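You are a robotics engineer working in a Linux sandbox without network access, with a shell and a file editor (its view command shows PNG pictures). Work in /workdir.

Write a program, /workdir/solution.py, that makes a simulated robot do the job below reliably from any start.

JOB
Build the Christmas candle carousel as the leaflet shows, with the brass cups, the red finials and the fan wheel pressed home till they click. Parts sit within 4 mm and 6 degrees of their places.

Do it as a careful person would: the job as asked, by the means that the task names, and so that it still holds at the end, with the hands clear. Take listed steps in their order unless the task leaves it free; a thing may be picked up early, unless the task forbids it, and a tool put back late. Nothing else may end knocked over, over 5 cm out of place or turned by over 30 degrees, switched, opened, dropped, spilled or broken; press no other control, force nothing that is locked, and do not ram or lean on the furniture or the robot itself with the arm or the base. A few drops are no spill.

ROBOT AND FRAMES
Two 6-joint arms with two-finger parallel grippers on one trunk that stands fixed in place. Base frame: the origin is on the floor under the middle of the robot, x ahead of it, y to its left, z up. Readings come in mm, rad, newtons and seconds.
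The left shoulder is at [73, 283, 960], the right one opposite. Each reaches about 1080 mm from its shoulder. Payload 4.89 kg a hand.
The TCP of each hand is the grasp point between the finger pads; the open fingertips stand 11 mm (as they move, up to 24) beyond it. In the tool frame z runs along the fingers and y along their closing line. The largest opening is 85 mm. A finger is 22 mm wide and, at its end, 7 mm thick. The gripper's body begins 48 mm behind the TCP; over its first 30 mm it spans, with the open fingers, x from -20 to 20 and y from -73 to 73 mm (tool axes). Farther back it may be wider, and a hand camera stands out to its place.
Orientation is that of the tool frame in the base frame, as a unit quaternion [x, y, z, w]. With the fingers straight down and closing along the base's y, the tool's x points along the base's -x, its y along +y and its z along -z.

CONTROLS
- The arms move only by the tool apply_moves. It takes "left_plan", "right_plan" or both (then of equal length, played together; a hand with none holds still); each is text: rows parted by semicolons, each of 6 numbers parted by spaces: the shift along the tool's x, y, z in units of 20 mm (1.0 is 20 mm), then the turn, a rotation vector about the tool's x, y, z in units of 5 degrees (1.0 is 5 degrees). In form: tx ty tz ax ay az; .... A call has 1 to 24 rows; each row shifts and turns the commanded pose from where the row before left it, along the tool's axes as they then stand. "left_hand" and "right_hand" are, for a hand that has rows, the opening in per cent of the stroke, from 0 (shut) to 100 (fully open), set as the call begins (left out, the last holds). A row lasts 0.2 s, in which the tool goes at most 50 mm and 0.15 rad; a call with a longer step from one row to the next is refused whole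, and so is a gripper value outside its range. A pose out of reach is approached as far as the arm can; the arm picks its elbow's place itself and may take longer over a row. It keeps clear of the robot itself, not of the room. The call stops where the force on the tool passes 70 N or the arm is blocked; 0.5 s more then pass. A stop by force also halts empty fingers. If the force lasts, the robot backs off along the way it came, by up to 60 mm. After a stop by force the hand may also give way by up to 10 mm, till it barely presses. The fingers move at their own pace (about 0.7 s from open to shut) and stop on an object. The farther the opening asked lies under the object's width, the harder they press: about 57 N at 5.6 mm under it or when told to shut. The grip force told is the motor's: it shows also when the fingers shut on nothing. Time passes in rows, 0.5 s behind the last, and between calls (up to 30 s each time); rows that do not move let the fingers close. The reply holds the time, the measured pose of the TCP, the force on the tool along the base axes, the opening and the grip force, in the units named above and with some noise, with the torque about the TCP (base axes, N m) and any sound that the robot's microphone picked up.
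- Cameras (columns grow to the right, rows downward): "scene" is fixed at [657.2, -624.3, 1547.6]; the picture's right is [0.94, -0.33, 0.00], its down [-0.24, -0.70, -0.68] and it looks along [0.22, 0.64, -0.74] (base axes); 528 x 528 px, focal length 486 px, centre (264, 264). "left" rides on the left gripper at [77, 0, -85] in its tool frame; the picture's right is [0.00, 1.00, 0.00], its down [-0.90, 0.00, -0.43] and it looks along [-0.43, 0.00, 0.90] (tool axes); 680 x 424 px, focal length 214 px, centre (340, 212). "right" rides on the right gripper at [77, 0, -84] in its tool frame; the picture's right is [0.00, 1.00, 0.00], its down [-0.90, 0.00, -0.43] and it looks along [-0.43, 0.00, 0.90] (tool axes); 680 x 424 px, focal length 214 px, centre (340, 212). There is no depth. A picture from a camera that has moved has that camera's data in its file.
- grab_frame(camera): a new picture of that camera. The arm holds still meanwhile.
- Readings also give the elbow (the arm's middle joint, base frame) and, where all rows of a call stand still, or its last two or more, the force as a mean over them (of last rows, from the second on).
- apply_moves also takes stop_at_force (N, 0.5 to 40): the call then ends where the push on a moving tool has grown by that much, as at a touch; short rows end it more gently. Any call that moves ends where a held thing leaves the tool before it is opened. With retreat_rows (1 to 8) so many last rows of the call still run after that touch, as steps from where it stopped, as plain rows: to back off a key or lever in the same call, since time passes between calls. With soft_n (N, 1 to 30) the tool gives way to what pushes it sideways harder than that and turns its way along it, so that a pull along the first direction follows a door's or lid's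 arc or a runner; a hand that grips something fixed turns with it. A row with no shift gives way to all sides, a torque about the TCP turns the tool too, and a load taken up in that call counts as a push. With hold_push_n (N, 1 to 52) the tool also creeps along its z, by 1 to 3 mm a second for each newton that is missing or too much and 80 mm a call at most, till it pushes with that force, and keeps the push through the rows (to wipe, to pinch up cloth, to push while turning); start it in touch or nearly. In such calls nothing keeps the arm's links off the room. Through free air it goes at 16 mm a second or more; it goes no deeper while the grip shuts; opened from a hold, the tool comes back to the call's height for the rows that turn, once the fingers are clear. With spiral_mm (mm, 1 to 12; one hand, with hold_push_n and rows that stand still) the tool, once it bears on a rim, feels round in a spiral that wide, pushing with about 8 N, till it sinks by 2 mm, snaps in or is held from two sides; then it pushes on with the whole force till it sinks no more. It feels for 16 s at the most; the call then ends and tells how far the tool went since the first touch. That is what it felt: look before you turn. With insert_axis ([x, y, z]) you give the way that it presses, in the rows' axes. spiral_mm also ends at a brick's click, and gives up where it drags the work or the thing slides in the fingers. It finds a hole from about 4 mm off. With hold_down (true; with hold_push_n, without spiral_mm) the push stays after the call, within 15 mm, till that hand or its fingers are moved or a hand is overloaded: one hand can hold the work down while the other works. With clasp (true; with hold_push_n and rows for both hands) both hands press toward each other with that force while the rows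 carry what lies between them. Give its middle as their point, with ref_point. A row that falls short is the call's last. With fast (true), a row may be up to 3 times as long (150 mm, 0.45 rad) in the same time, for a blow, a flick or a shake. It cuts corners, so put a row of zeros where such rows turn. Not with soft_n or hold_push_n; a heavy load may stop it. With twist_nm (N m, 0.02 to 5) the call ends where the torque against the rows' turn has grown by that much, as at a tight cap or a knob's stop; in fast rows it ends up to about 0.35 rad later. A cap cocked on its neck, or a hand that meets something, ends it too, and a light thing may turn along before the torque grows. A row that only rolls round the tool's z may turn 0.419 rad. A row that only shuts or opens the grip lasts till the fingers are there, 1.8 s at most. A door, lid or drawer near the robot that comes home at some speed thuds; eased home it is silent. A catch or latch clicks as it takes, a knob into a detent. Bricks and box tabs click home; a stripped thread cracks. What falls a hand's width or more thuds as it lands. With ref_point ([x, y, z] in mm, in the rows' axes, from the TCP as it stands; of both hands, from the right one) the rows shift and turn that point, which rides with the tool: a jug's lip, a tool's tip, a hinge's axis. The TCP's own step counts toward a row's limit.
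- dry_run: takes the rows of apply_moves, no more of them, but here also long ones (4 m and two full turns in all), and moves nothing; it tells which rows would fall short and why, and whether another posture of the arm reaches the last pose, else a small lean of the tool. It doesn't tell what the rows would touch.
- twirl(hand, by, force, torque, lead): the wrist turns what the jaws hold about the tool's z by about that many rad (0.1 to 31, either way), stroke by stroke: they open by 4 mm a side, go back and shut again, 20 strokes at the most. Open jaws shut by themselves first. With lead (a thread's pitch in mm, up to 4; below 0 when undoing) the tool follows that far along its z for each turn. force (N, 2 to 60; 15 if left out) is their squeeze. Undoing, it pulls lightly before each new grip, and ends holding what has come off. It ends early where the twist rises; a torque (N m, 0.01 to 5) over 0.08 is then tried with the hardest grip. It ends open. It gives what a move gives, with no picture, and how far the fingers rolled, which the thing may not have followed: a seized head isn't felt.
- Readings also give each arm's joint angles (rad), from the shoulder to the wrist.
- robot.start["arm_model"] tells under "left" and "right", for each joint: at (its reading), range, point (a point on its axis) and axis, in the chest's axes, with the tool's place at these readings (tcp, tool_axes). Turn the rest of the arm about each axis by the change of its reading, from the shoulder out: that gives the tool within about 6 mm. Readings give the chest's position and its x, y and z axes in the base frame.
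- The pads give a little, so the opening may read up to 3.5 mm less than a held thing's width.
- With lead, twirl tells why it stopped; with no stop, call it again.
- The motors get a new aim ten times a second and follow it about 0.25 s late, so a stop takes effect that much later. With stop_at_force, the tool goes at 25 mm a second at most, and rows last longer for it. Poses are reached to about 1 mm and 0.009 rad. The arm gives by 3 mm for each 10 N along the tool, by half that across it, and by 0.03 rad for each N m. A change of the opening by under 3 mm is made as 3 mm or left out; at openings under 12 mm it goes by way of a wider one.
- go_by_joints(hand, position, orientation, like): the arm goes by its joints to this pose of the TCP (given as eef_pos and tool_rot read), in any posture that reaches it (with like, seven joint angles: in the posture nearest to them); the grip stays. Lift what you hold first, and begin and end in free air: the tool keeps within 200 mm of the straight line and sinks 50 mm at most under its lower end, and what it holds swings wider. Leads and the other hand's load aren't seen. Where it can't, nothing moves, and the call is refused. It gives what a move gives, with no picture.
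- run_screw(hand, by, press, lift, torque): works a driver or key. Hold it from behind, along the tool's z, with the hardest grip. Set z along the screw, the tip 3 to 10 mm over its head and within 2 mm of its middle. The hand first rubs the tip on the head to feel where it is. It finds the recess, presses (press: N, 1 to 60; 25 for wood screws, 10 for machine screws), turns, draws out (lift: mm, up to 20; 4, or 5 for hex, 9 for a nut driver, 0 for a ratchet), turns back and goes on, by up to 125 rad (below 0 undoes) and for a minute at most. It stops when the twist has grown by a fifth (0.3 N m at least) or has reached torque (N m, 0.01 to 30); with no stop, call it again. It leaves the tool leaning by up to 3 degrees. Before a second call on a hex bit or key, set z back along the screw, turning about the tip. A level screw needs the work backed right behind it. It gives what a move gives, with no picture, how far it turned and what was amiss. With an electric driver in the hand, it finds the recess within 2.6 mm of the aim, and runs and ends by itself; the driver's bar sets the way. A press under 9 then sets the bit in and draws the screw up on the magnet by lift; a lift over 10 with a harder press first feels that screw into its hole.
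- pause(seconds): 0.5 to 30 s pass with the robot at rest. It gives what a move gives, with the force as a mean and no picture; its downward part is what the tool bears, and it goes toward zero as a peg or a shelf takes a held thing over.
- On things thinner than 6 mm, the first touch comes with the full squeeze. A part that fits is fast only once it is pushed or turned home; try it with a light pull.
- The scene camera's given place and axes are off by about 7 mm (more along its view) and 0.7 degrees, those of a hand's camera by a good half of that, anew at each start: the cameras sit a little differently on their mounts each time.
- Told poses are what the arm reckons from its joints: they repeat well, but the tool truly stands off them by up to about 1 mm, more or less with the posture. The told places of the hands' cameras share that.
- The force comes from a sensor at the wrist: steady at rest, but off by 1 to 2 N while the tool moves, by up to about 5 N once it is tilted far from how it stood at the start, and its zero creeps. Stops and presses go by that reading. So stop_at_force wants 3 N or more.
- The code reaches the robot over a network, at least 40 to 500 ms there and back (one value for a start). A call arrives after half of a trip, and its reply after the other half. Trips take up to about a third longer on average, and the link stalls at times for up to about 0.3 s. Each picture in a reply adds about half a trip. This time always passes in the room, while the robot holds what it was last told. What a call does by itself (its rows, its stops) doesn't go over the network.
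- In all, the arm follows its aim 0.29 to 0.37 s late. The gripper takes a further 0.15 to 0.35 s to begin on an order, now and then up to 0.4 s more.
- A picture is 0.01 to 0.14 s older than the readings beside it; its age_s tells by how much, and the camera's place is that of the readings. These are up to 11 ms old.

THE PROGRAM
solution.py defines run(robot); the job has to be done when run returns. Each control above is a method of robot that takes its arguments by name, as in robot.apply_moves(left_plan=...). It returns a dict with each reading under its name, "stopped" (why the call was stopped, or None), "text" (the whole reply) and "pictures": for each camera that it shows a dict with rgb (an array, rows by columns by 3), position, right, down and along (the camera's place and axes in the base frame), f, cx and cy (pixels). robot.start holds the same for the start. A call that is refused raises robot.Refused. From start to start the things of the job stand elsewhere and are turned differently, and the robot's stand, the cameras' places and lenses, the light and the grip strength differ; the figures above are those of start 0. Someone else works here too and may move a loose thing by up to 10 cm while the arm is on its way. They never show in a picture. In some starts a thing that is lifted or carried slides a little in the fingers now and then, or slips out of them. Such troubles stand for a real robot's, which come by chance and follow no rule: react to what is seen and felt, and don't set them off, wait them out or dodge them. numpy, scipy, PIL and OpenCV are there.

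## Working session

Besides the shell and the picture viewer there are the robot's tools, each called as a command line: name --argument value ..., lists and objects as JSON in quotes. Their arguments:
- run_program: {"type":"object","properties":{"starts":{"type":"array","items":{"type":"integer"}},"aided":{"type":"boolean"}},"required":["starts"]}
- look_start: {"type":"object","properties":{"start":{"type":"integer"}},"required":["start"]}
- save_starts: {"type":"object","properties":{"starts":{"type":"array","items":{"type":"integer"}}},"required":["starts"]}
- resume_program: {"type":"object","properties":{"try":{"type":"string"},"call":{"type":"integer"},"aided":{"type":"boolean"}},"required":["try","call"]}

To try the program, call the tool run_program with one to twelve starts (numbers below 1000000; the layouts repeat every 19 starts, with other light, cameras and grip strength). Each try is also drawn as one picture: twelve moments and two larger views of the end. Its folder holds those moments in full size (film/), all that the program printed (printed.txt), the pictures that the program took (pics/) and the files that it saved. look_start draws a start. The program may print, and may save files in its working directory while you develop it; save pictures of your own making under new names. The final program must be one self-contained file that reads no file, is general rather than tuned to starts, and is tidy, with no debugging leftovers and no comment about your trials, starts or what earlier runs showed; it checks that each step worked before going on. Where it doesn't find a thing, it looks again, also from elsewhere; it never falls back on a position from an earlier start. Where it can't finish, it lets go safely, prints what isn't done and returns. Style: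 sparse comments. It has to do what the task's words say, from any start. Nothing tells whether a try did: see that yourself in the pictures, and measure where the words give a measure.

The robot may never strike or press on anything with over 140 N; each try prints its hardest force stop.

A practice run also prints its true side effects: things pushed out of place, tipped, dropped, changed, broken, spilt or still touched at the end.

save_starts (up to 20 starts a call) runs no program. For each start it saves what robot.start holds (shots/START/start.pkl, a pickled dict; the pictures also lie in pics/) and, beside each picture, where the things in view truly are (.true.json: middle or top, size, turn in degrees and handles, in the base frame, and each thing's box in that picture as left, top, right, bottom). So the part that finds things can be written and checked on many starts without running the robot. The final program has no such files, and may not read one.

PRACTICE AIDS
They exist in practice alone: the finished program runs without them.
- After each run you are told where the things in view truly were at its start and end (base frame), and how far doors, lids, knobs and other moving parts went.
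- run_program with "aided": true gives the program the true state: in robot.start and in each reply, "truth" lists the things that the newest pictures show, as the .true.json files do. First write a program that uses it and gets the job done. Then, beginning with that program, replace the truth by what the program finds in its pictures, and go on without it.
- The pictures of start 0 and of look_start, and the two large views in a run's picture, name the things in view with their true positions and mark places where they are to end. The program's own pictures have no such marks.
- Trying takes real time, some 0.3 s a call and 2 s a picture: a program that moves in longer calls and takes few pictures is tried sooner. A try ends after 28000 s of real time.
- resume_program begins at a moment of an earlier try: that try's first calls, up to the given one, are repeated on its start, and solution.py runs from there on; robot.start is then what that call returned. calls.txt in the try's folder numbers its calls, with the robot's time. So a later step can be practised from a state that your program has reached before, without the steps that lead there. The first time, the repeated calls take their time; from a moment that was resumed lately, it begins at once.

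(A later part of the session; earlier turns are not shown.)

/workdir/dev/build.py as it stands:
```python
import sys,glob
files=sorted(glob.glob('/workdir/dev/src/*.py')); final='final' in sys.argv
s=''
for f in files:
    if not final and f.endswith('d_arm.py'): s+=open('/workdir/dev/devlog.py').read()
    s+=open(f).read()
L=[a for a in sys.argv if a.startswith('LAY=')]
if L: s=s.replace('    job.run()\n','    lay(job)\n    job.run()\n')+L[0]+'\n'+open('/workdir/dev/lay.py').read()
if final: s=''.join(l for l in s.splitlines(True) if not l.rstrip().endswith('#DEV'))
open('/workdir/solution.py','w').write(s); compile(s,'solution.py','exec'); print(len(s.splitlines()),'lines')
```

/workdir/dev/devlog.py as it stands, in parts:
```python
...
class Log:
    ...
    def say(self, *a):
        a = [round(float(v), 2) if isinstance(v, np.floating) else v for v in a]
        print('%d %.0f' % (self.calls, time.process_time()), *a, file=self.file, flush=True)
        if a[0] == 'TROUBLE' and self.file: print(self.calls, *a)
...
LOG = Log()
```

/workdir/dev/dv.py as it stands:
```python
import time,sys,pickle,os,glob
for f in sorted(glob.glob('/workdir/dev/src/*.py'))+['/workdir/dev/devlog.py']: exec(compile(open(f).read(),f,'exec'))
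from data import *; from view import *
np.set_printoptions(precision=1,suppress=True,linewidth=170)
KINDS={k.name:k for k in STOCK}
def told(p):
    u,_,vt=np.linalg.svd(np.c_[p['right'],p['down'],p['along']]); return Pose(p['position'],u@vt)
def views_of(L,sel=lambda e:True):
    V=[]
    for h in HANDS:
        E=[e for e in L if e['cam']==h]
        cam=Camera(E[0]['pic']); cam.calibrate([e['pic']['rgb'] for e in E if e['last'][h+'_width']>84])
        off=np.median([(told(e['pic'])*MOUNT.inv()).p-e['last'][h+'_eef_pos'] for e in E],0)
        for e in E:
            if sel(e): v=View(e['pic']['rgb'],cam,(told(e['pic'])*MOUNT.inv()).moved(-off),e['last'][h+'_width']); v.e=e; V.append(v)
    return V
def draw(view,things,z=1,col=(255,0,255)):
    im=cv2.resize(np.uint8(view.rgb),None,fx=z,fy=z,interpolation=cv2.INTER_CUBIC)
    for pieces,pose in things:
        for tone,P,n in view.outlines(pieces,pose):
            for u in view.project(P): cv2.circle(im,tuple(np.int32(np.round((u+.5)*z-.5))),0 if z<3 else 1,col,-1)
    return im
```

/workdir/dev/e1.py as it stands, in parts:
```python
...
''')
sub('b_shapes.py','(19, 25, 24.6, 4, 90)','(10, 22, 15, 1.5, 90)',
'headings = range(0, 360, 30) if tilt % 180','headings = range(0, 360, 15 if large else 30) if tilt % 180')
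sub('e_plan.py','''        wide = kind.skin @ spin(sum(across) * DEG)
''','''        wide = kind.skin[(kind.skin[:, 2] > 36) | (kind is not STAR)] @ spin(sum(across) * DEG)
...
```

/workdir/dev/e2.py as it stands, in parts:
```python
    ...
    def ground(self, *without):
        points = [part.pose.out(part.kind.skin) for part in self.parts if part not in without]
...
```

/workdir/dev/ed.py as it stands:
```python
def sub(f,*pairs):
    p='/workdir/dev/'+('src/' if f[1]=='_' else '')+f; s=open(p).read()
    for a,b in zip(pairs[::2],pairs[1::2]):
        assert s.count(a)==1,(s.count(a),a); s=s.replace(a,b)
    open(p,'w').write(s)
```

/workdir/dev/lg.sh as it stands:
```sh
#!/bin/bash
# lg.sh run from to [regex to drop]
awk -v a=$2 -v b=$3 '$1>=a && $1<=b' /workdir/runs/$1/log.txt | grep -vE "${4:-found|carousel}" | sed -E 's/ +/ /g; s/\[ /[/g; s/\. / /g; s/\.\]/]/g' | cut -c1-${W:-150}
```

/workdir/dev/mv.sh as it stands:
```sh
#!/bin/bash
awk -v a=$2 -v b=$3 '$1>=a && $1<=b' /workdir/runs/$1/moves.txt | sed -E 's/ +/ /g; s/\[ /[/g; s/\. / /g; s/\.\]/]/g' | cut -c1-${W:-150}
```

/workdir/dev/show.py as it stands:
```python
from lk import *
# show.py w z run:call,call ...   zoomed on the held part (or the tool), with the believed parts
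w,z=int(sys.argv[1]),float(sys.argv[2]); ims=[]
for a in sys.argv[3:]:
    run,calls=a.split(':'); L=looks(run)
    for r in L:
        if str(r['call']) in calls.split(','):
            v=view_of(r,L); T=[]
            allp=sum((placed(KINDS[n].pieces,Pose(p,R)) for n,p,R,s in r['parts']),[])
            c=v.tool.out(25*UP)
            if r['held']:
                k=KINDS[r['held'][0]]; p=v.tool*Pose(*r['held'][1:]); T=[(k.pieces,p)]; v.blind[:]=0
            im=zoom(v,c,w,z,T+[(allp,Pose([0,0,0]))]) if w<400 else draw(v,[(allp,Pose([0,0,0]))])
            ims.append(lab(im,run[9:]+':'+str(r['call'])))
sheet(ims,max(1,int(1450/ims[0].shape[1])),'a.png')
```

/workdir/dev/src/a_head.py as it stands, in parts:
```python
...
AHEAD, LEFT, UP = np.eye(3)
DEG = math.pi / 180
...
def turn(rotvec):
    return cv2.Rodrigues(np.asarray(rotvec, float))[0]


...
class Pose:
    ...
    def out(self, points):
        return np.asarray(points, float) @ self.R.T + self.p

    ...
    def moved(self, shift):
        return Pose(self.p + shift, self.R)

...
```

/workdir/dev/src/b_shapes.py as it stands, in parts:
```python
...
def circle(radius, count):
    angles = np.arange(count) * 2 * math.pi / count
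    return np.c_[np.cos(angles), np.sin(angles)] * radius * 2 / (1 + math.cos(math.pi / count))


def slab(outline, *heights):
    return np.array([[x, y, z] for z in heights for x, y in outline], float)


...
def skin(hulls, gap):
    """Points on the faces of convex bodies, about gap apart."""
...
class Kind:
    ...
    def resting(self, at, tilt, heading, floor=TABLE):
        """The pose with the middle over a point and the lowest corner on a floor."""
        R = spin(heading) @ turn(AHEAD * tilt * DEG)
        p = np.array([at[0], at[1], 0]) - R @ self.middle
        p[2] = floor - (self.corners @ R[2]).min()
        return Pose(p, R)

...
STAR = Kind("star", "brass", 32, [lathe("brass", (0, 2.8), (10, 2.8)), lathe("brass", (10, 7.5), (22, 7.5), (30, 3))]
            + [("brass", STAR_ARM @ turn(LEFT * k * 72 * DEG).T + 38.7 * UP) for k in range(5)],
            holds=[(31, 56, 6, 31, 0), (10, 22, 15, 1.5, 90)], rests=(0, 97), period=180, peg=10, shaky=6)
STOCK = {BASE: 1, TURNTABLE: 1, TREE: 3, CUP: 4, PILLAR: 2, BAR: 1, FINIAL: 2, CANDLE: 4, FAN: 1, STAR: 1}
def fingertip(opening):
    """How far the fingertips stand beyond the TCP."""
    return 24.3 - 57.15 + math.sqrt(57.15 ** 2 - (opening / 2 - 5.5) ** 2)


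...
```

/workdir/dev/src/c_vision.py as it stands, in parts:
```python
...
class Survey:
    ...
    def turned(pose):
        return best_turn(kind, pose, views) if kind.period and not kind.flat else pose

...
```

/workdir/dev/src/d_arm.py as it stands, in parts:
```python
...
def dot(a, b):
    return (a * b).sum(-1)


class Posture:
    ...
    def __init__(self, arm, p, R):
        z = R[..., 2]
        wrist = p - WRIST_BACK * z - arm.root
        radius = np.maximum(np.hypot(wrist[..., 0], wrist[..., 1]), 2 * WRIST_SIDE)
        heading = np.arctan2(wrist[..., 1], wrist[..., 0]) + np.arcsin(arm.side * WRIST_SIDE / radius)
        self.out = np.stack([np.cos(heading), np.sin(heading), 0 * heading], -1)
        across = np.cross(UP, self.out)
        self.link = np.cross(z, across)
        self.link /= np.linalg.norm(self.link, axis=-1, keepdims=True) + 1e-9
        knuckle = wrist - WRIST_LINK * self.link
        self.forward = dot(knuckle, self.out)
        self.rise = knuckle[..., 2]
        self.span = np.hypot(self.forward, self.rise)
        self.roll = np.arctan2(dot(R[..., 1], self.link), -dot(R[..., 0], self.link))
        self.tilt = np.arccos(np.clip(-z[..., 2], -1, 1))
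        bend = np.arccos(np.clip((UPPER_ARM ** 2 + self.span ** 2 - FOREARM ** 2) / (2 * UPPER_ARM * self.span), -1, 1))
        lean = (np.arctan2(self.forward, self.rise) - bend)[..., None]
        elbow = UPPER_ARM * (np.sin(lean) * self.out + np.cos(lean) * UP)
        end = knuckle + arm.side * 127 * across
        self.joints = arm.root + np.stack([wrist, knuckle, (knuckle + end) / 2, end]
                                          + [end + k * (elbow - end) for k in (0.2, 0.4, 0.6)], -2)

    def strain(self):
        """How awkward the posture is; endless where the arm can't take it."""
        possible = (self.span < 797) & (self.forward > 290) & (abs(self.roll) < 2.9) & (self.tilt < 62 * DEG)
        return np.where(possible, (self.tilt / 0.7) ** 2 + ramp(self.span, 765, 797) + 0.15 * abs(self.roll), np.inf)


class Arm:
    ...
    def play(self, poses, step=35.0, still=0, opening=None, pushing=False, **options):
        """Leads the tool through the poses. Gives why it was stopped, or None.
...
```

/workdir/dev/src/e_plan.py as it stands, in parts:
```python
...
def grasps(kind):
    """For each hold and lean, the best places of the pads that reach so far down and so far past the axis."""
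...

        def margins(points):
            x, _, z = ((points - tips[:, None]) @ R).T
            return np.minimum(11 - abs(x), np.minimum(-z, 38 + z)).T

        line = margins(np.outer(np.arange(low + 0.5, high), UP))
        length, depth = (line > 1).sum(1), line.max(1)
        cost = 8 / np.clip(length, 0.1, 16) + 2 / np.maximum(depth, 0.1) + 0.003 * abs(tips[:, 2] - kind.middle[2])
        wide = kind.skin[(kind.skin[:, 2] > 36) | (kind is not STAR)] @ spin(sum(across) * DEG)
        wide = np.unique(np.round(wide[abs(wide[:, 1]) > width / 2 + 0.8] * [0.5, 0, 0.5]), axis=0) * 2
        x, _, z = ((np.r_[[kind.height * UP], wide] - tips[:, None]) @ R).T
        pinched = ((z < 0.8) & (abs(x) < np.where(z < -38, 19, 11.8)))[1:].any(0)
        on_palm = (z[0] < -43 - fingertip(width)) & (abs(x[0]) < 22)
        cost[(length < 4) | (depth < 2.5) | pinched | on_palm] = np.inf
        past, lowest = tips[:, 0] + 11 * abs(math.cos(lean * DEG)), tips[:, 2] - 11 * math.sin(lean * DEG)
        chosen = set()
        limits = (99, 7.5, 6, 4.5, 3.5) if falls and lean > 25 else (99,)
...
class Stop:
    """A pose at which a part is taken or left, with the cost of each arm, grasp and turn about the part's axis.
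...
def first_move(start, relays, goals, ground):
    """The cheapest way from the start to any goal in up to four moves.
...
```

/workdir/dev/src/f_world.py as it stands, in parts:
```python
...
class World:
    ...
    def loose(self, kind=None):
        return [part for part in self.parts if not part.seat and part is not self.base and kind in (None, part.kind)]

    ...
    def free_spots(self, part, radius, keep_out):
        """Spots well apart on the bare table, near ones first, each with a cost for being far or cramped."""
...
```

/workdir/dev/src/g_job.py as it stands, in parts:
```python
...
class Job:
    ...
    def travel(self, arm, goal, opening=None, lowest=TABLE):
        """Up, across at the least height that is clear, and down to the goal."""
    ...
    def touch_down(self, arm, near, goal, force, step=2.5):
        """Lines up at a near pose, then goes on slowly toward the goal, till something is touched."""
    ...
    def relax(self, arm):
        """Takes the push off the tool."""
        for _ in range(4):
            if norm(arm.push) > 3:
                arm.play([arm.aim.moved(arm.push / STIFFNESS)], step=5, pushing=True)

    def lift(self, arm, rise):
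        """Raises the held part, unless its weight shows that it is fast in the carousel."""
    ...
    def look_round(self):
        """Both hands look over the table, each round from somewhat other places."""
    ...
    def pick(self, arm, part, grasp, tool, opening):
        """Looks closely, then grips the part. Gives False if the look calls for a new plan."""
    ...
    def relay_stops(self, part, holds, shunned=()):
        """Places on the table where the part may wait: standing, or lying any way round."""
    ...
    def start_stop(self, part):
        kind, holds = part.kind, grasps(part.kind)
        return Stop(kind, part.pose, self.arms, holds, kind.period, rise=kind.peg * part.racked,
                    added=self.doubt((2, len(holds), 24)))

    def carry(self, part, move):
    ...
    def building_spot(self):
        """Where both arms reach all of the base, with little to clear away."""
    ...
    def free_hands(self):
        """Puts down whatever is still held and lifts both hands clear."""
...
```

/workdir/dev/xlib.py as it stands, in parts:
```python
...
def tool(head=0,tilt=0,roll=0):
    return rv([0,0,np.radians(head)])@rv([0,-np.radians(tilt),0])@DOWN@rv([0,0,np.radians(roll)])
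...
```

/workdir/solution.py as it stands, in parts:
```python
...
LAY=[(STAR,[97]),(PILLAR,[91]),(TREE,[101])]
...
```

```bash
cd /workdir/dev; for r in 40 41 42 47 51; do echo == $r; grep -E "star|SHOVE|drag|target|TROUBLE|t9[0-9] .*SEAT|t10[0-9] .*SEAT" /workdir/runs/015_start$r/log.txt | grep -vE "found|refit|cost" | sed -E 's/ +/ /g; s/\[ /[/g; s/\. / /g; s/\.\]/]/g' | cut -c1-135; done
```

```text
== 40
33 40 PLAN star t0 left lean 0 c0.7 [623 338 796] t0 r-14 s459 24 -> spot t0 [662 502 796] t0 r-10 s499 24
41 40 picked star left lean 0 w 6.0 err [-0.1 -0 0.5]
45 40 held star 0.007 [-0.5 0 2 ] 0 at [662.7 501.7 794.9] | true [661 501 795] y-150 t0
47 40 down star [0 0 -0.2]
50 50 PLAN star t0 left lean 0 c0.7 [663 501 796] t0 r-10 s499 24 -> spot t0 [662 502 796] t0 r-10 s499 24
57 50 picked star left lean 0 w 6.0 err [0.4 -0 0.4]
60 50 held star 0.004 [0 0 2] -2 at [661.3 501.4 794.7] | true [660 501 795] y-150 t0
62 50 down star [0 0 -0.1]
65 60 PLAN star t0 left lean 0 c0.7 [661 502 796] t0 r-10 s498 24 -> spot t0 [662 502 796] t0 r-10 s499 24
72 60 picked star left lean 0 w 6.0 err [0.9 -0 0.2]
75 61 held star 0.000 [0 0 1] 0 at [661.7 501.2 794.5] | true [660 500 795] y-150 t0
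77 61 down star [0 0 -0.5]
80 70 PLAN star t0 left lean 0 c0.7 [661 502 796] t0 r-10 s499 24 -> spot t0 [662 502 796] t0 r-10 s499 24
87 71 picked star left lean 0 w 6.0 err [0.6 0 0.8]
90 71 held star 0.006 [-0.5 0 2 ] 0 at [661.4 501 794.2] | true [660 500 794] y-150 t1
94 71 down star [0 0 -0.2]
97 80 PLAN star t0 left lean 0 c0.7 [661 501 796] t0 r-10 s498 24 -> spot t0 [662 502 796] t0 r-10 s499 24
104 80 picked star left lean 0 w 6.0 err [-0.3 -0 0.3]
107 80 held star 0.018 [0 0 2] 0 at [661.9 502.6 794.5] | true [660 502 795] y-150 t1
109 80 down star [0 0 -0.1]
181 106 target [720 12 740] [854.9 14.3 740 ] ['cross bar', 'finial']
183 108 TROUBLE the finial is not where it was
216 130 target [720 36 740] [855 14.4 740 ] ['cross bar']
234 132 drag left 0.1 [-135 21.6 0 ] 5
283 140 SHOVE [809.6 36 740 ]
283 141 drag left 2.1 [90 0 0] 5
327 160 target [720 36 740] [809.6 36.4 740 ] []
327 160 drag left 0.1 [-89.6 -0.4 0 ] 0
512 176 PLAN pillar t91 left lean 45 c1.2 [802 546 769] t46 r-49 s702 36 -> SEAT [718 115 832] t45 r-1 s472 36
763 218 PLAN star t0 left lean 0 c0.7 [662 501 796] t0 r-9 s499 24 -> SEAT [718 34 1000] t0 r83 s710 24
770 218 picked star left lean 0 w 6.0 err [-0.1 -0 -0.5]
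775 218 held star 0.034 [0.5 0 2 ] 0 at [718 33.7 1002.5] | true [718 36 1003] y77 t0
777 218 touch star [0.2 -0.6 0.1] F [-0.7 -0.2 1.7]
780 218 sits star 0.64 [-0 -0.3 -1.9] 0.3 | true [716 34 970] y76 t0
811 223 sits star 0.37 [0.8 -1.2 0.2] 0.6 | true [716 34 970] y76 t0
== 41
32 37 PLAN star t0 left lean 0 c0.7 [803 450 796] t0 r76 s637 24 -> spot t0 [752 508 796] t0 r-12 s590 24
40 37 picked star left lean 0 w 5.9 err [-0.2 -0 -0.1]
44 37 held star 0.000 [0 0 1] 0 at [752.7 508.3 795 ] | true [752 508 795] y-150 t0
46 37 down star [0 0 -0.2]
49 46 PLAN star t0 left lean 0 c0.7 [751 508 796] t0 r-15 s589 24 -> spot t0 [800 460 796] t0 r-16 s634 24
56 46 picked star left lean 0 w 5.9 err [-0.5 0 0 ]
59 46 held star 0.011 [-0.5 0 2.5] 0 at [800.5 459.8 794.6] | true [799 459 795] y-150 t0
61 46 down star [0 0 0.1]
64 56 PLAN star t0 left lean 0 c0.7 [800 461 796] t0 r-17 s634 24 -> spot t0 [803 451 796] t0 r-17 s636 24
71 56 picked star left lean 0 w 5.9 err [0.1 0 0.2]
74 56 held star 0.002 [-0.5 0 2 ] 0 at [803.2 451.4 794.6] | true [802 451 795] y-149 t0
79 56 down star [0 0 0.1]
82 59 PLAN star t0 left lean 59 c5.4 [791 471 764] t59 r-87 s558 45 -> spot t97 [800 659 770] t38 r134 s735 33
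89 59 TROUBLE lay no good grip on the star
120 88 PLAN star t0 left lean 0 c0.7 [803 450 796] t0 r-18 s637 24 -> spot t0 [767 508 796] t0 r-12 s605 24
128 88 picked star left lean 0 w 5.9 err [-0.1 -0 0.4]
131 88 held star 0.000 [0 0 1] 0 at [767.2 508.1 794.1] | true [767 508 794] y-150 t1
133 88 down star [0 0 -0]
206 114 target [768 0 740] [892 61.4 740 ] ['cross bar', 'tree']
223 117 TROUBLE the cross bar is not where it was
256 138 target [768 0 740] [891.8 61.5 740 ] ['cross bar']
272 139 drag right 0.3 [-123.8 -61.5 0 ] 15
319 147 SHOVE [857.3 -0.6 740 ]
319 147 drag left inf [90 0 0] 35
319 147 TROUBLE the base can't be reached
508 181 PLAN pillar t91 left lean 45 c1.2 [788 645 770] t46 r-118 s549 36 -> SEAT [758 -84 832] t45 r-34 s657 36
596 194 TROUBLE the finial slipped out
793 219 PLAN star t0 left lean 0 c0.7 [767 507 796] t0 r-13 s604 24 -> SEAT [764 -2 1000] t0 r59 s764 24
800 219 picked star left lean 0 w 5.9 err [-0.1 -0 0.6]
804 219 held star 0.002 [-0.5 0 2 ] 0 at [764.8 -2.5 1005.6] | true [765 -1 1006] y100 t0
806 219 touch star [0.1 -0.3 -0.1] F [-0.6 -0.3 0.6]
809 219 sits star 0.68 [0.1 -0.2 -0.9] 0.1 | true [763 -2 970] y99 t0
840 224 sits star 0.43 [-0.3 0.2 0.3] 0.1 | true [763 -2 970] y99 t0
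== 42
32 38 PLAN star t0 right lean 0 c0.7 [640 -6 796] t0 r-31 s605 24 -> spot t0 [653 -89 796] t0 r78 s571 24
38 39 picked star right lean 0 w 6.0 err [0.9 -0 -0.7]
41 39 slid star 0.074 [1 0 1.5] 2 at [653 -88.5 795.6] | true [653 -87 790] y-59 t0
44 39 down star [0 0 3.6]
47 41 PLAN star t0 left lean 59 c5.4 [635 -103 765] t59 r111 s647 45 -> spot t97 [657 -94 770] t38 r-1 s553 33
57 42 TROUBLE lay no good grip on the star
89 70 PLAN star t0 left lean 0 c0.7 [655 -91 796] t0 r30 s677 24 -> spot t0 [638 -41 796] t0 r2 s632 24
98 70 picked star left lean 0 w 6.0 err [0.1 -0 0.3]
101 70 held star 0.001 [-0.5 0 1 ] 0 at [638.2 -40.8 794.4] | true [637 -41 795] y-30 t0
103 70 down star [0 0 -0.3]
106 80 PLAN star t0 left lean 0 c0.7 [637 -41 796] t0 r2 s632 24 -> spot t0 [641 -53 796] t0 r1 s642 24
113 80 picked star left lean 0 w 6.0 err [0.5 -0 0.6]
116 80 held star 0.005 [0 0 2] -2 at [640.4 -52.6 794.8] | true [639 -52 795] y-30 t1
118 80 down star [0 0 -0.2]
121 90 PLAN star t0 left lean 0 c0.7 [640 -53 796] t0 r1 s642 24 -> spot t0 [653 -89 796] t0 r29 s675 24
128 90 picked star left lean 0 w 6.0 err [-0.7 -0 -0.1]
131 90 held star 0.002 [-0.5 0 1.5] 0 at [653 -90.1 794.5] | true [652 -89 795] y-60 t0
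136 90 down star [0 0 0.1]
207 116 target [720 48 740] [828.7 84.2 740 ] ['cross bar', 'tree']
245 119 drag right 0.2 [-108.7 -36.2 0 ] 10
292 125 SHOVE [800.5 86.5 740 ]
292 126 drag left 0.7 [81.6 38 0 ] 0
334 144 target [720 48 740] [802.4 85.1 740 ] []
334 145 drag right 0.0 [-82.4 -37.1 0 ] 0
502 160 PLAN pillar t91 left lean 45 c1.2 [848 576 770] t46 r53 s583 36 -> SEAT [730 137 832] t45 r-27 s757 36
717 181 PLAN star t0 left lean 20 c0.7 [654 -91 798] t20 r26 s762 24 -> SEAT [718 45 1001] t20 r61 s751 24
724 181 picked star left lean 20 w 6.0 err [0.5 -0 -0.3]
728 181 held star 0.002 [0 0 1.5] 0 at [717.3 47.5 1002.6] | true [717 49 995] y-88 t2
730 181 touch star [0.4 -0.8 8.2] F [0 -0.2 1.4]
732 181 held star 0.001 [0.5 0 1 ] 0 at [717.3 46.5 1002.7] | true [717 48 995] y-88 t3
738 181 touch star [0.2 -1 8.2] F [0.4 -0.4 1.2]
740 181 held star 0.000 [0.5 0 0.5] 0 at [718.1 46.5 1002.7] | true [718 48 995] y-88 t2
741 181 touch star [0.4 1.5 18.7] F [0.1 -0.3 1.1]
743 182 held star 0.005 [-0.5 0 1 ] 0 at [717.6 48.5 1003.6] | true [718 50 1005] y-88 t2
745 182 touch star [1 -0.7 -0.6] F [0.2 -0.5 0.5]
748 182 sits star 0.58 [0.2 0.1 -0.6] 0.2 | true [718 48 970] y-87 t0
780 186 sits star 0.58 [-0.1 -0.1 1.2] 0.6 | true [718 48 970] y-87 t0
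== 47
32 41 PLAN star t0 left lean 0 c0.7 [860 491 796] t0 r45 s696 24 -> spot t0 [719 469 796] t0 r-14 s553 24
40 42 picked star left lean 0 w 5.9 err [0.3 -0 0.1]
44 42 held star 0.009 [0 0 0.5] -2 at [718.9 469.6 795.4] | true [719 469 796] y-150 t0
47 42 down star [0 0 -0.3]
50 52 PLAN star t0 left lean 10 c0.7 [721 471 797] t10 r-13 s597 24 -> spot t0 [721 464 797] t10 r-13 s596 24
57 52 picked star left lean 10 w 5.9 err [-0.3 -0 -0.4]
61 52 held star 0.024 [-0.5 0 2.5] 0 at [719.9 462.9 795.4] | true [718 461 796] y-150 t0
63 52 down star [0 0 0.1]
66 63 PLAN star t0 left lean 10 c0.7 [721 465 797] t10 r-16 s596 24 -> spot t0 [721 464 797] t10 r-13 s596 24
73 63 picked star left lean 10 w 5.9 err [-0.3 -0 -0 ]
77 63 held star 0.009 [-1 0 2.5] 0 at [719.7 463.3 794.2] | true [718 462 795] y-150 t0
79 63 down star [0 0 -0.1]
82 72 PLAN star t0 left lean 10 c0.7 [722 465 797] t10 r-15 s596 24 -> spot t0 [721 464 797] t10 r-13 s596 24
89 72 picked star left lean 10 w 5.9 err [-0.4 0 -0.3]
93 73 held star 0.001 [-0.5 0 1.5] 0 at [719.4 462.8 795.4] | true [718 462 796] y-150 t0
95 73 down star [0 0 -0]
98 82 PLAN star t0 left lean 10 c0.7 [722 465 797] t10 r-14 s596 24 -> spot t0 [721 464 797] t10 r-13 s596 24
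105 82 picked star left lean 10 w 5.9 err [0.6 -0 0.1]
109 82 slid star 0.063 [-0.5 0 3.5] 0 at [718.7 462.8 794.8] | true [718 461 793] y-150 t1
111 82 down star [0 0 -1.2]
180 110 target [720 84 740] [878.2 62.2 740 ] ['cross bar']
197 112 drag left 0.1 [-158.2 21.8 0 ] 5
265 122 SHOVE [810.3 84.3 740 ]
265 122 drag left 1.6 [90 0 0] 0
307 141 target [720 84 740] [810.4 84.7 740 ] []
307 141 drag left 0.1 [-90.4 -0.7 0 ] 0
465 154 PLAN pillar t90 left lean 59 c1.1 [798 577 771] t31 r41 s750 36 -> SEAT [670 16 827] t59 r-1 s470 36
655 174 TROUBLE the fan wheel is not where it was
708 183 PLAN star t0 left lean 0 c0.7 [719 463 796] t0 r-14 s552 24 -> SEAT [718 83 1000] t0 r-85 s688 24
715 183 picked star left lean 0 w 5.9 err [-0.3 0 -0.4]
719 183 held star 0.005 [0.5 0 1 ] -2 at [716.6 83.7 1003.5] | true [716 82 1004] y-112 t1
722 183 touch star [0.4 0.1 0 ] F [0.3 -0.3 0.9]
725 183 sits star 0.66 [-0 0.2 -0.8] 0.3 | true [717 82 970] y-111 t0
756 187 sits star 0.53 [-0.6 -0.3 0.5] 0.5 | true [717 82 970] y-111 t0
== 51
32 34 PLAN star t0 left lean 59 c4.5 [661 287 764] t59 r138 s454 45 -> spot t97 [704 169 768] t38 r94 s538 33
42 35 TROUBLE lay no good grip on the star
```

```bash
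cd /workdir/dev; W=200 ./mv.sh 015_start51 35 43; echo; W=200 ./mv.sh 015_start41 85 90; echo; W=200 ./mv.sh 015_start42 53 58; ./lg.sh 015_start51 33 42; python3 show.py 200 3 015_start51:37,39 015_start41:85,87 015_start42:52,54
```

```text
35 100.2 l [659.3 287.2 1059.2] e [-1.2 -0.1 -0.3] 0.3 F [-1.7 0 -0.1] w 45.1 {'left_hand': 52.9}
36 103.2 l [659.4 286.9 844.9] e [-1.1 -0.4 -0.5] 0.3 F [-1.4 -0.3 -0.1] w 45.1 {'left_hand': 52.9}
38 106.0 l [660.7 287.4 791 ] e [0 0.2 -0.5] 0.3 F [-1.4 -0.4 0.1] w 45.1 
40 108.8 l [660.4 287.4 763.5] e [-0.1 -0.3 0.1] 0.1 F [-1.8 -0.3 0.2] w 45.1 {'stop_at_force': 6}
41 111.0 l [660.3 287.4 763.4] e [-0.1 0 -0.1] 0.0 F [-2.1 -0.2 0.2] w 0.0 thud {'left_hand': 0.0}
42 113.0 l [660.3 287.4 763.5] e [0 0 0.1] 0.0 F [-1.6 -0.3 0.1] w 45.5 {'left_hand': 52.9}
43 115.4 l [660.8 287.6 1000.5] e [0.5 0.2 0.5] 0.1 F [-1.3 -0.3 -0.7] w 45.1 

85 169.9 l [789.7 469.8 792.3] e [-0.5 -0.3 -0.1] 0.3 F [-1.8 -0.9 1.3] w 44.8 
87 172.2 l [790.8 470.2 764.5] e [0.3 0.1 0.1] 0.5 F [-1.6 -0.5 1.2] w 44.8 {'stop_at_force': 6}
88 174.2 l [790.7 470.2 764.5] e [-0.1 0 0 ] 0.1 F [-1.3 -0.7 2.4] w 26.5 {'left_hand': 0.0}
89 175.8 l [790.8 470.2 764.5] e [0.1 0 0 ] 0.0 F [-1.7 -0.5 1.2] w 45.5 {'left_hand': 52.9}
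90 177.9 l [791.2 471.1 999.4] e [0.4 0.9 -0.6] 0.2 F [-2 -0.8 0.4] w 45.5 

53 142.1 l [634.9 -101.3 793.1] e [0.1 0.8 0.5] 0.4 F [0.1 -1.6 0.8] w 45.2 
55 145.0 l [634.1 -101.4 764.6] e [-0.3 -0.3 0.1] 0.3 F [0 -1.2 0.9] w 45.2 {'stop_at_force': 6}
56 147.1 l [634 -101.4 764.7] e [-0.1 0 0.1] 0.3 F [-0.2 -1.4 0.3] w 26.0 {'left_hand': 0.0}
57 148.9 l [634 -101.5 764.7] e [0 -0.1 0 ] 0.0 F [0.2 -1.2 0.4] w 44.9 {'left_hand': 52.9}
58 151.3 l [634.5 -101 999.6] e [0.5 0.5 -0.4] 0.0 F [-0.2 -2 -0.1] w 44.9 
37 35 refit star 0.56 0.64 [675.7 301.6 769 ] 0 moved [0.2 0 -0.9] | true [675 302 770] y-47 t0
39 35 refit star 0.56 0.63 [675.6 302 768 ] 0 moved [0 0.5 -1.8] | true [675 302 770] y-47 t0
41 35 heard thud
42 35 TROUBLE lay no good grip on the star
```

```bash
cd /workdir/dev; cat > e4.py <<'E'
from ed import sub
sub('b_shapes.py','(10, 22, 15, 1.5, 90)','(16, 24, 26, 1.5, 90)')
sub('e_plan.py','kind.skin[(kind.skin[:, 2] > 36) | (kind is not STAR)] @','kind.skin @')
sub('d_arm.py','''        self.tilt = np.arccos(np.clip(-z[..., 2], -1, 1))
''','''        self.tilt = np.arccos(np.clip(-z[..., 2], -1, 1))
        self.steepest = np.where((p[..., 2] > 930) & (dot(z, self.out) > 0.6), 77, 62) * DEG
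''','(self.tilt < 62 * DEG)','(self.tilt < self.steepest)')
E
python3 e4.py; python3 - <<'E'
from dv import *
for g in grasps(STAR):
    if g.width>15 and g.pose.R[1,1]>0 and g.lean<1.6: print(round(g.lean/DEG),round(g.cost,1),g.pose.out(fingertip(g.width)*UP).round(0)[::2],end='; ')
E
echo; python3 tumble.py '[8]' '[2,3,4,7,9,11]' 1; grep -h "PLAN star" cache/t_{2,3,4,7,9,11}_star_97_*.txt | sed -E 's/ +/ /g' | cut -c1-140 | head -20
```

```text
20 4.7 [-6. 12.]; 20 4.6 [-5. 10.]; 30 5.4 [-6. 14.]; 30 4.6 [-4. 13.]; 30 4.5 [-3. 13.]; 30 4.4 [-1. 13.]; 30 4.3 [2. 8.]; 38 4.6 [-3. 12.]; 38 4.9 [-3. 14.]; 38 4.5 [-2. 13.]; 38 4.6 [-2. 14.]; 38 4.3 [ 2. 15.]; 38 4.3 [ 6. 10.]; 45 4.6 [-2. 13.]; 45 4.9 [-2. 15.]; 45 4.5 [-1. 14.]; 45 4.6 [-1. 15.]; 45 5.7 [ 1. 20.]; 45 4.3 [ 6. 15.]; 45 4.2 [ 8. 13.]; 52 4.6 [-1. 13.]; 52 5.2 [-1. 16.]; 52 4.5 [ 0. 14.]; 52 4.8 [ 0. 16.]; 52 5.1 [ 3. 21.]; 52 4.2 [ 9. 16.]; 59 5.4 [-2. 14.]; 59 4.6 [ 0. 14.]; 59 5.2 [ 0. 17.]; 59 4.5 [ 1. 16.]; 59 4.7 [ 1. 17.]; 59 4.4 [ 5. 22.]; 59 4.2 [11. 17.]; 75 4.7 [ 1. 15.]; 75 4.5 [ 3. 17.]; 75 4.5 [ 3. 18.]; 75 4.7 [ 3. 23.]; 75 4.4 [ 4. 17.]; 75 4.4 [ 4. 18.]; 75 4.5 [ 4. 23.]; 75 4.3 [10. 23.]; 75 4.2 [13. 20.]; 90 4.7 [ 3. 26.]; 90 5.0 [ 3. 28.]; 90 4.5 [ 4. 26.]; 90 4.8 [ 4. 28.]; 90 4.4 [ 5. 26.]; 90 4.7 [ 5. 28.]; 90 4.3 [ 7. 26.]; 90 4.7 [ 7. 28.]; 90 4.2 [11. 24.]; 
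star 97 2:2 3:2 4:3 7:2 9:2 11:2
0 20 PLAN star t97 left lean 59 c4.6 [629. 295. 767.] t38 r-108 s521 35 -> spot t0 [788. 492. 766.] t59 r-41 s692 56
0 21 PLAN star t0 left lean 0 c0.7 [788. 472. 796.] t0 r15 s622 24 -> SEAT [ 720. 12. 1000.] t0 r82 s722 24
0 15 PLAN star t97 left lean 45 c5.2 [836. 471. 765.] t52 r145 s585 43 -> SEAT [749. -3. 977.] t45 r-30 s610 55
0 37 PLAN star t97 left lean 59 c4.6 [865. 474. 767.] t38 r-123 s783 44 -> spot t0 [761. 549. 766.] t59 r-36 s694 56
0 37 PLAN star t0 left lean 0 c0.7 [761. 529. 796.] t0 r20 s602 24 -> SEAT [ 768. 0. 1000.] t0 r59 s766 24
0 55 PLAN star t97 left lean 105 c4.7 [626. 10. 770.] t8 r89 s595 44 -> spot t97 [803. 253. 770.] t8 r-45 s672 44
0 69 PLAN star t97 left lean 52 c4.6 [798. 248. 766.] t45 r-50 s585 44 -> spot t0 [807. 264. 768.] t52 r-36 s755 56
0 69 PLAN star t0 left lean 10 c0.7 [795. 248. 797.] t10 r28 s606 24 -> SEAT [ 792. -10. 1000.] t10 r69 s766 24
0 86 PLAN star t97 left lean 45 c4.9 [632. 490. 765.] t52 r-37 s394 44 -> spot t0 [773. 653. 772.] t45 r-41 s725 56
0 86 PLAN star t0 left lean 0 c0.7 [773. 634. 796.] t0 r27 s637 24 -> SEAT [ 720. 144. 1000.] t0 r76 s665 24
0 102 PLAN star t97 left lean 52 c4.6 [896. 505. 766.] t45 r-48 s663 44 -> spot t0 [728. 495. 768.] t52 r-44 s624 56
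0 102 PLAN star t0 left lean 0 c0.7 [728. 475. 796.] t0 r16 s562 24 -> SEAT [ 720. 84. 1000.] t0 r-85 s689 24
0 27 PLAN star t97 left lean 45 c5.2 [901. 481. 765.] t52 r-142 s608 43 -> SEAT [702. 91. 977.] t45 r5 s479 55
0 105 PLAN star t0 right lean 0 c0.7 [744. 57. 797.] t0 r-65 s727 24 -> spot t0 [ 725. -296. 796.] t0 r-1 s569 24
0 121 PLAN star t97 right lean 52 c4.6 [ 704. -192. 766.] t45 r13 s749 44 -> spot t0 [ 693. -207. 768.] t52 r-21 s413 56
0 121 PLAN star t0 left lean 10 c0.7 [ 709. -195. 803.] t10 r26 s747 24 -> SEAT [ 769. 74. 1006.] t10 r91 s728 24
```

```bash
cd /workdir/dev; cp lay.py lay_old.py; cat > lay.py <<'E'


def lay(job):
    w = job.world; job.look_round(); rng = np.random.default_rng(int(w.base.pose.p[0]))
    job.target = job.building_spot(); track = np.linspace(w.base.pose.p, job.target, 12)
    job.keep_out = np.vstack([slab(circle(r, 400), 0) + p for p in track for r in (40, 80, 120)])
    tipped = 0
    for _ in range(12):
        try:
            if w.stale: job.look_round()
            if not w.loose(STAR): w.missed.add(STAR); w.stale = True; continue
            part = w.loose(STAR)[0]; spots = w.free_spots(part, 60, job.keep_out)[:10]
            if part.pose.tilt < 0.5:
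                holds = [g for g in grasps(STAR) if g.lean < 0.4 and g.width < 10]
                goals = [Stop(STAR, STAR.resting(s, 0, h * DEG), job.arms, holds, STAR.period, c + rng.uniform(0, 2)) for s, c in spots for h in range(0, 180, 30)]
                move = goals and first_move(Stop(STAR, part.pose, job.arms, holds, STAR.period), [], goals, w.ground(part))[1]
                if not move: LOG.say('NOLAY'); break
                arm, grasp, take, stop, leave = move
                if job.pick(arm, part, grasp, *take):
                    job.lift(arm, 25); tool = leave[0]; job.travel(arm, tool.moved(25 * UP)); sign = rng.choice([-1, 1])
                    foot = (tool * arm.held).p; way = sign * tool.R[:, 1]; tool = tool.turned(turn(np.cross(UP, way) * 22 * DEG), foot)
                    job.move(arm, [tool.moved(25 * UP)], still=1); job.touch_down(arm, tool.moved(6 * UP), tool.moved(-12 * UP), 4); job.relax(arm); arm.part = None
                    arm.play([], still=2, opening=60); arm.play([arm.pose.moved(25 * way + 50 * UP), arm.pose.moved(25 * way + 90 * UP)], step=10); w.stale = True; tipped += 1; LOG.say('TIPPED')
            elif tipped >= LAY: break
            else:
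                move = first_move(job.start_stop(part), job.relay_stops(part, grasps(STAR)), [s for s in job.relay_stops(part, grasps(STAR)) if s.pose.tilt < 0.1], w.ground(part))[1]
                if not move: LOG.say('NOSTAND'); break
                job.carry(part, move)
        except Trouble as t:
            LOG.say('TROUBLE', 'lay', t); job.free_hands(); w.stale = True
    LOG.say('LAID'); print(LOG.calls, 'laid'); w.stale = True
E
python3 build.py 'LAY=3'
```

```text
1884 lines
```

run_program --starts '[43,44,45,49,52]' --aided true

```text
start 43: the program ran to its end; ended at 1985 s after 1039 calls; force stops 0; side effects: cc star on the floor; picture: runs/016_start43/film.png
truly, at the start (base frame, mm): carousel base middle [926.0, 159.0, 750.0], turned 99.0 degrees; turntable middle [1090.0, -139.0, 827.0], turned -124.0 degrees; fir tree middle [685.0, 558.0, 772.0], turned 154.0 degrees; fir tree middle [726.0, 186.0, 772.0], turned 27.0 degrees; fir tree middle [695.0, 99.0, 772.0], turned 102.0 degrees; pillar middle [768.0, 519.0, 821.0], turned -89.0 degrees; pillar middle [769.0, 459.0, 821.0], turned -89.0 degrees; cross bar middle [755.0, 146.0, 747.0], turned -89.0 degrees; candle middle [785.0, -62.0, 778.0], turned -86.0 degrees; candle middle [789.0, -123.0, 778.0], turned -86.0 degrees; candle middle [794.0, -185.0, 778.0], turned -86.0 degrees; candle middle [799.0, -247.0, 778.0], turned -86.0 degrees; star middle [921.0, 557.0, 770.0], turned 50.0 degrees; finial middle [701.0, 321.0, 750.0], turned -15.0 degrees; finial middle [912.0, -15.0, 750.0], turned -178.0 degrees; candle cup middle [804.0, -325.0, 754.0], turned 80.0 degrees
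truly, at the end (base frame, mm): carousel base middle [766.0, 93.0, 750.0], turned 99.0 degrees; turntable middle [766.0, 93.0, 839.0], turned -80.0 degrees; fir tree middle [731.0, 87.0, 800.0], turned -151.0 degrees; fir tree middle [788.0, 66.0, 800.0], turned 104.0 degrees; fir tree middle [777.0, 126.0, 800.0], turned 6.0 degrees; pillar middle [778.0, 14.0, 821.0], turned -164.0 degrees; pillar middle [754.0, 172.0, 821.0], turned -124.0 degrees; cross bar middle [766.0, 94.0, 877.0], turned -81.0 degrees; candle middle [841.0, 57.0, 799.0], turned -28.0 degrees; candle middle [827.0, 151.0, 799.0], turned 162.0 degrees; candle middle [690.0, 131.0, 799.0], turned -96.0 degrees; candle middle [705.0, 35.0, 799.0], turned -55.0 degrees; star middle [443.0, 623.0, 7.0], turned 87.0 degrees; finial middle [754.0, 172.0, 898.0], turned 168.0 degrees; finial middle [778.0, 14.0, 898.0], turned -14.0 degrees; candle cup middle [705.0, 35.0, 765.0], turned 116.0 degrees
119 TROUBLE lay no good grip on the star
166 TROUBLE lay the star slipped out
421 laid
941 TROUBLE no star is found
972 TROUBLE no star is found
1005 TROUBLE no star is found
1037 TROUBLE no star is found
Not done: star

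start 44: the program ran to its end; ended at 2664 s after 1225 calls; force stops 0; side effects: none; picture: runs/016_start44/film.png
truly, at the start (base frame, mm): carousel base middle [930.0, -31.0, 750.0], turned -92.0 degrees; turntable middle [934.0, -327.0, 827.0], turned 87.0 degrees; fir tree middle [678.0, 367.0, 772.0], turned 155.0 degrees; fir tree middle [752.0, 51.0, 772.0], turned 58.0 degrees; fir tree middle [821.0, 415.0, 772.0], turned 135.0 degrees; pillar middle [792.0, 302.0, 821.0], turned -88.0 degrees; pillar middle [794.0, 242.0, 821.0], turned -88.0 degrees; cross bar middle [770.0, 4.0, 747.0], turned -99.0 degrees; candle middle [787.0, -196.0, 778.0], turned -93.0 degrees; candle middle [784.0, -258.0, 778.0], turned -93.0 degrees; candle middle [780.0, -319.0, 778.0], turned -93.0 degrees; candle middle [776.0, -381.0, 778.0], turned -93.0 degrees; star middle [669.0, 167.0, 770.0], turned -63.0 degrees; finial middle [840.0, 484.0, 750.0], turned 30.0 degrees; finial middle [687.0, 94.0, 750.0], turned 133.0 degrees; candle cup middle [875.0, -181.0, 754.0], turned 51.0 degrees
truly, at the end (base frame, mm): carousel base middle [764.0, 13.0, 750.0], turned -92.0 degrees; turntable middle [764.0, 13.0, 839.0], turned 28.0 degrees; fir tree middle [781.0, -18.0, 800.0], turned -149.0 degrees; fir tree middle [729.0, 14.0, 800.0], turned 53.0 degrees; fir tree middle [783.0, 43.0, 800.0], turned 11.0 degrees; pillar middle [767.0, 93.0, 821.0], turned -159.0 degrees; pillar middle [762.0, -67.0, 821.0], turned -119.0 degrees; cross bar middle [764.0, 14.0, 877.0], turned -92.0 degrees; candle middle [697.0, 64.0, 799.0], turned -125.0 degrees; candle middle [831.0, -37.0, 799.0], turned -95.0 degrees; candle middle [693.0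, -32.0, 799.0], turned -88.0 degrees; candle middle [835.0, 59.0, 799.0], turned -63.0 degrees; star middle [764.0, 13.0, 970.0], turned 88.0 degrees; finial middle [767.0, 93.0, 898.0], turned -151.0 degrees; finial middle [762.0, -67.0, 898.0], turned 32.0 degrees; candle cup middle [831.0, -37.0, 765.0], turned 35.0 degrees
91 TROUBLE lay no good grip on the star
169 TROUBLE lay the star has shifted in the fingers
285 TROUBLE lay no good grip on the star
335 TROUBLE lay the star is not where it was
378 TROUBLE lay the star slipped out
425 TROUBLE lay the star has shifted in the fingers
482 TROUBLE lay the star has shifted in the fingers
534 TROUBLE lay no good grip on the star
534 laid
710 TROUBLE the cup is not where it was
The carousel is built.

start 45: the program ran to its end; ended at 2317 s after 1074 calls; force stops 0; side effects: none; picture: runs/016_start45/film.png
truly, at the start (base frame, mm): carousel base middle [892.0, 168.0, 750.0], turned -88.0 degrees; turntable middle [1052.0, -134.0, 831.0], turned -11.0 degrees; fir tree middle [697.0, 571.0, 772.0], turned 135.0 degrees; fir tree middle [790.0, 527.0, 772.0], turned -102.0 degrees; fir tree middle [622.0, 36.0, 772.0], turned 28.0 degrees; pillar middle [750.0, 448.0, 821.0], turned -96.0 degrees; pillar middle [743.0, 388.0, 821.0], turned -96.0 degrees; cross bar middle [721.0, 148.0, 747.0], turned -90.0 degrees; candle middle [759.0, -57.0, 778.0], turned -90.0 degrees; candle middle [759.0, -119.0, 778.0], turned -90.0 degrees; candle middle [759.0, -181.0, 778.0], turned -90.0 degrees; candle middle [759.0, -243.0, 778.0], turned -90.0 degrees; star middle [623.0, 455.0, 770.0], turned 121.0 degrees; finial middle [621.0, 385.0, 750.0], turned 18.0 degrees; finial middle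 [749.0, 4.0, 750.0], turned -108.0 degrees; candle cup middle [861.0, -235.0, 754.0], turned 155.0 degrees
truly, at the end (base frame, mm): carousel base middle [716.0, 143.0, 750.0], turned -87.0 degrees; turntable middle [716.0, 143.0, 839.0], turned 33.0 degrees; fir tree middle [733.0, 175.0, 800.0], turned -3.0 degrees; fir tree middle [681.0, 142.0, 800.0], turned -86.0 degrees; fir tree middle [735.0, 114.0, 800.0], turned 103.0 degrees; pillar middle [712.0, 223.0, 821.0], turned -135.0 degrees; pillar middle [721.0, 63.0, 821.0], turned 180.0 degrees; cross bar middle [716.0, 143.0, 877.0], turned -87.0 degrees; candle middle [788.0, 99.0, 799.0], turned -64.0 degrees; candle middle [782.0, 195.0, 799.0], turned 175.0 degrees; candle middle [645.0, 188.0, 799.0], turned -113.0 degrees; candle middle [650.0, 91.0, 799.0], turned -54.0 degrees; star middle [788.0, 792.0, 747.0], turned -148.0 degrees; finial middle [721.0, 63.0, 898.0], turned 20.0 degrees; candle cup middle [645.0, 188.0, 765.0], turned 133.0 degrees; candle cup middle [783.0, 195.0, 765.0], turned 115.0 degrees
87 TROUBLE lay no good grip on the star
160 TROUBLE lay no good grip on the star
200 TROUBLE lay no good grip on the star
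305 TROUBLE lay no good grip on the star
346 TROUBLE lay no good grip on the star
387 TROUBLE lay no good grip on the star
428 TROUBLE lay no good grip on the star
469 TROUBLE lay no good grip on the star
469 laid
949 TROUBLE no good grip on the star
990 TROUBLE no good grip on the star
1031 TROUBLE no good grip on the star
1072 TROUBLE no good grip on the star
Not done: star

start 49: the program did not end by itself; ended at 282 s after 144 calls; force stops 0; side effects: none; picture: runs/016_start49/film.png
truly, at the start (base frame, mm): carousel base middle [921.0, 96.0, 750.0], turned -105.0 degrees; turntable middle [1061.0, -140.0, 827.0], turned 90.0 degrees; fir tree middle [730.0, 492.0, 772.0], turned 98.0 degrees; fir tree middle [719.0, 160.0, 772.0], turned 94.0 degrees; fir tree middle [741.0, 238.0, 772.0], turned 139.0 degrees; pillar middle [808.0, 427.0, 821.0], turned -87.0 degrees; pillar middle [811.0, 367.0, 821.0], turned -87.0 degrees; cross bar middle [672.0, 124.0, 747.0], turned 94.0 degrees; candle middle [834.0, -77.0, 778.0], turned -81.0 degrees; candle middle [844.0, -138.0, 778.0], turned -81.0 degrees; candle middle [854.0, -199.0, 778.0], turned -81.0 degrees; candle middle [864.0, -260.0, 778.0], turned -81.0 degrees; star middle [744.0, 57.0, 770.0], turned -92.0 degrees; finial middle [671.0, 391.0, 750.0], turned -113.0 degrees; finial middle [842.0, -400.0, 750.0], turned 73.0 degrees; candle cup middle [695.0, -163.0, 754.0], turned -33.0 degrees
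truly, at the end (base frame, mm): carousel base middle [921.0, 96.0, 750.0], turned -105.0 degrees; turntable middle [1061.0, -140.0, 827.0], turned 90.0 degrees; fir tree middle [730.0, 492.0, 772.0], turned 98.0 degrees; fir tree middle [719.0, 160.0, 772.0], turned 94.0 degrees; fir tree middle [741.0, 238.0, 772.0], turned 139.0 degrees; pillar middle [808.0, 427.0, 821.0], turned -87.0 degrees; pillar middle [811.0, 367.0, 821.0], turned -87.0 degrees; cross bar middle [672.0, 124.0, 747.0], turned 94.0 degrees; candle middle [834.0, -77.0, 778.0], turned -81.0 degrees; candle middle [844.0, -138.0, 778.0], turned -81.0 degrees; candle middle [854.0, -199.0, 778.0], turned -81.0 degrees; candle middle [864.0, -260.0, 778.0], turned -81.0 degrees; star middle [724.0, -482.0, 747.0], turned 91.0 degrees; finial middle [671.0, 391.0, 750.0], turned -113.0 degrees; finial middle [842.0, -400.0, 750.0], turned 73.0 degrees; candle cup middle [695.0, -163.0, 754.0], turned -33.0 degrees

start 52: the program ran to its end; ended at 2389 s after 1167 calls; force stops 1, the hardest at 70 N; side effects: none; picture: runs/016_start52/film.png
truly, at the start (base frame, mm): carousel base middle [843.0, 36.0, 750.0], turned 84.0 degrees; turntable middle [898.0, -265.0, 837.0], turned -93.0 degrees; fir tree middle [622.0, 84.0, 772.0], turned 163.0 degrees; fir tree middle [694.0, 122.0, 772.0], turned -5.0 degrees; fir tree middle [620.0, 335.0, 772.0], turned -15.0 degrees; pillar middle [745.0, 360.0, 821.0], turned -86.0 degrees; pillar middle [750.0, 300.0, 821.0], turned -86.0 degrees; cross bar middle [694.0, -5.0, 747.0], turned -87.0 degrees; candle middle [791.0, -209.0, 778.0], turned -87.0 degrees; candle middle [795.0, -271.0, 778.0], turned -87.0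 degrees; candle middle [798.0, -332.0, 778.0], turned -87.0 degrees; candle middle [801.0, -394.0, 778.0], turned -87.0 degrees; star middle [630.0, 280.0, 770.0], turned -88.0 degrees; finial middle [682.0, 169.0, 750.0], turned 98.0 degrees; finial middle [666.0, -253.0, 750.0], turned -82.0 degrees; candle cup middle [895.0, -363.0, 754.0], turned 119.0 degrees
truly, at the end (base frame, mm): carousel base middle [718.0, -26.0, 750.0], turned 85.0 degrees; turntable middle [718.0, -26.0, 839.0], turned -96.0 degrees; fir tree middle [683.0, -23.0, 800.0], turned 164.0 degrees; fir tree middle [738.0, 3.0, 800.0], turned -91.0 degrees; fir tree middle [732.0, -58.0, 800.0], turned 61.0 degrees; pillar middle [710.0, -106.0, 821.0], turned -62.0 degrees; pillar middle [726.0, 54.0, 821.0], turned -120.0 degrees; cross bar middle [718.0, -26.0, 877.0], turned -95.0 degrees; candle middle [644.0, -67.0, 799.0], turned -88.0 degrees; candle middle [654.0, 29.0, 799.0], turned -102.0 degrees; candle middle [782.0, -80.0, 799.0], turned -83.0 degrees; candle middle [791.0, 15.0, 799.0], turned -81.0 degrees; star middle [717.0, -26.0, 970.0], turned 84.0 degrees; finial middle [726.0, 54.0, 898.0], turned 71.0 degrees; finial middle [710.0, -106.0, 898.0], turned -162.0 degrees; candle cup middle [782.0, -81.0, 765.0], turned -154.0 degrees
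128 TROUBLE lay the star has shifted in the fingers
178 TROUBLE lay no good grip on the star
222 TROUBLE lay the star has shifted in the fingers
276 TROUBLE lay the star has shifted in the fingers
375 TROUBLE lay stopped in row 1 (left hand): the force on the tool passed its limit at 70 N (the readings are from after the stop); the commanded pose is now the measured one
376 TROUBLE lay stopped in row 3 (left hand): the held thing left the tool; the commanded pose is now the measured one
417 TROUBLE lay no good grip on the star
458 TROUBLE lay no good grip on the star
489 laid
684 TROUBLE the cup is not where it was
1050 TROUBLE no good grip on the star
The carousel is built.
```

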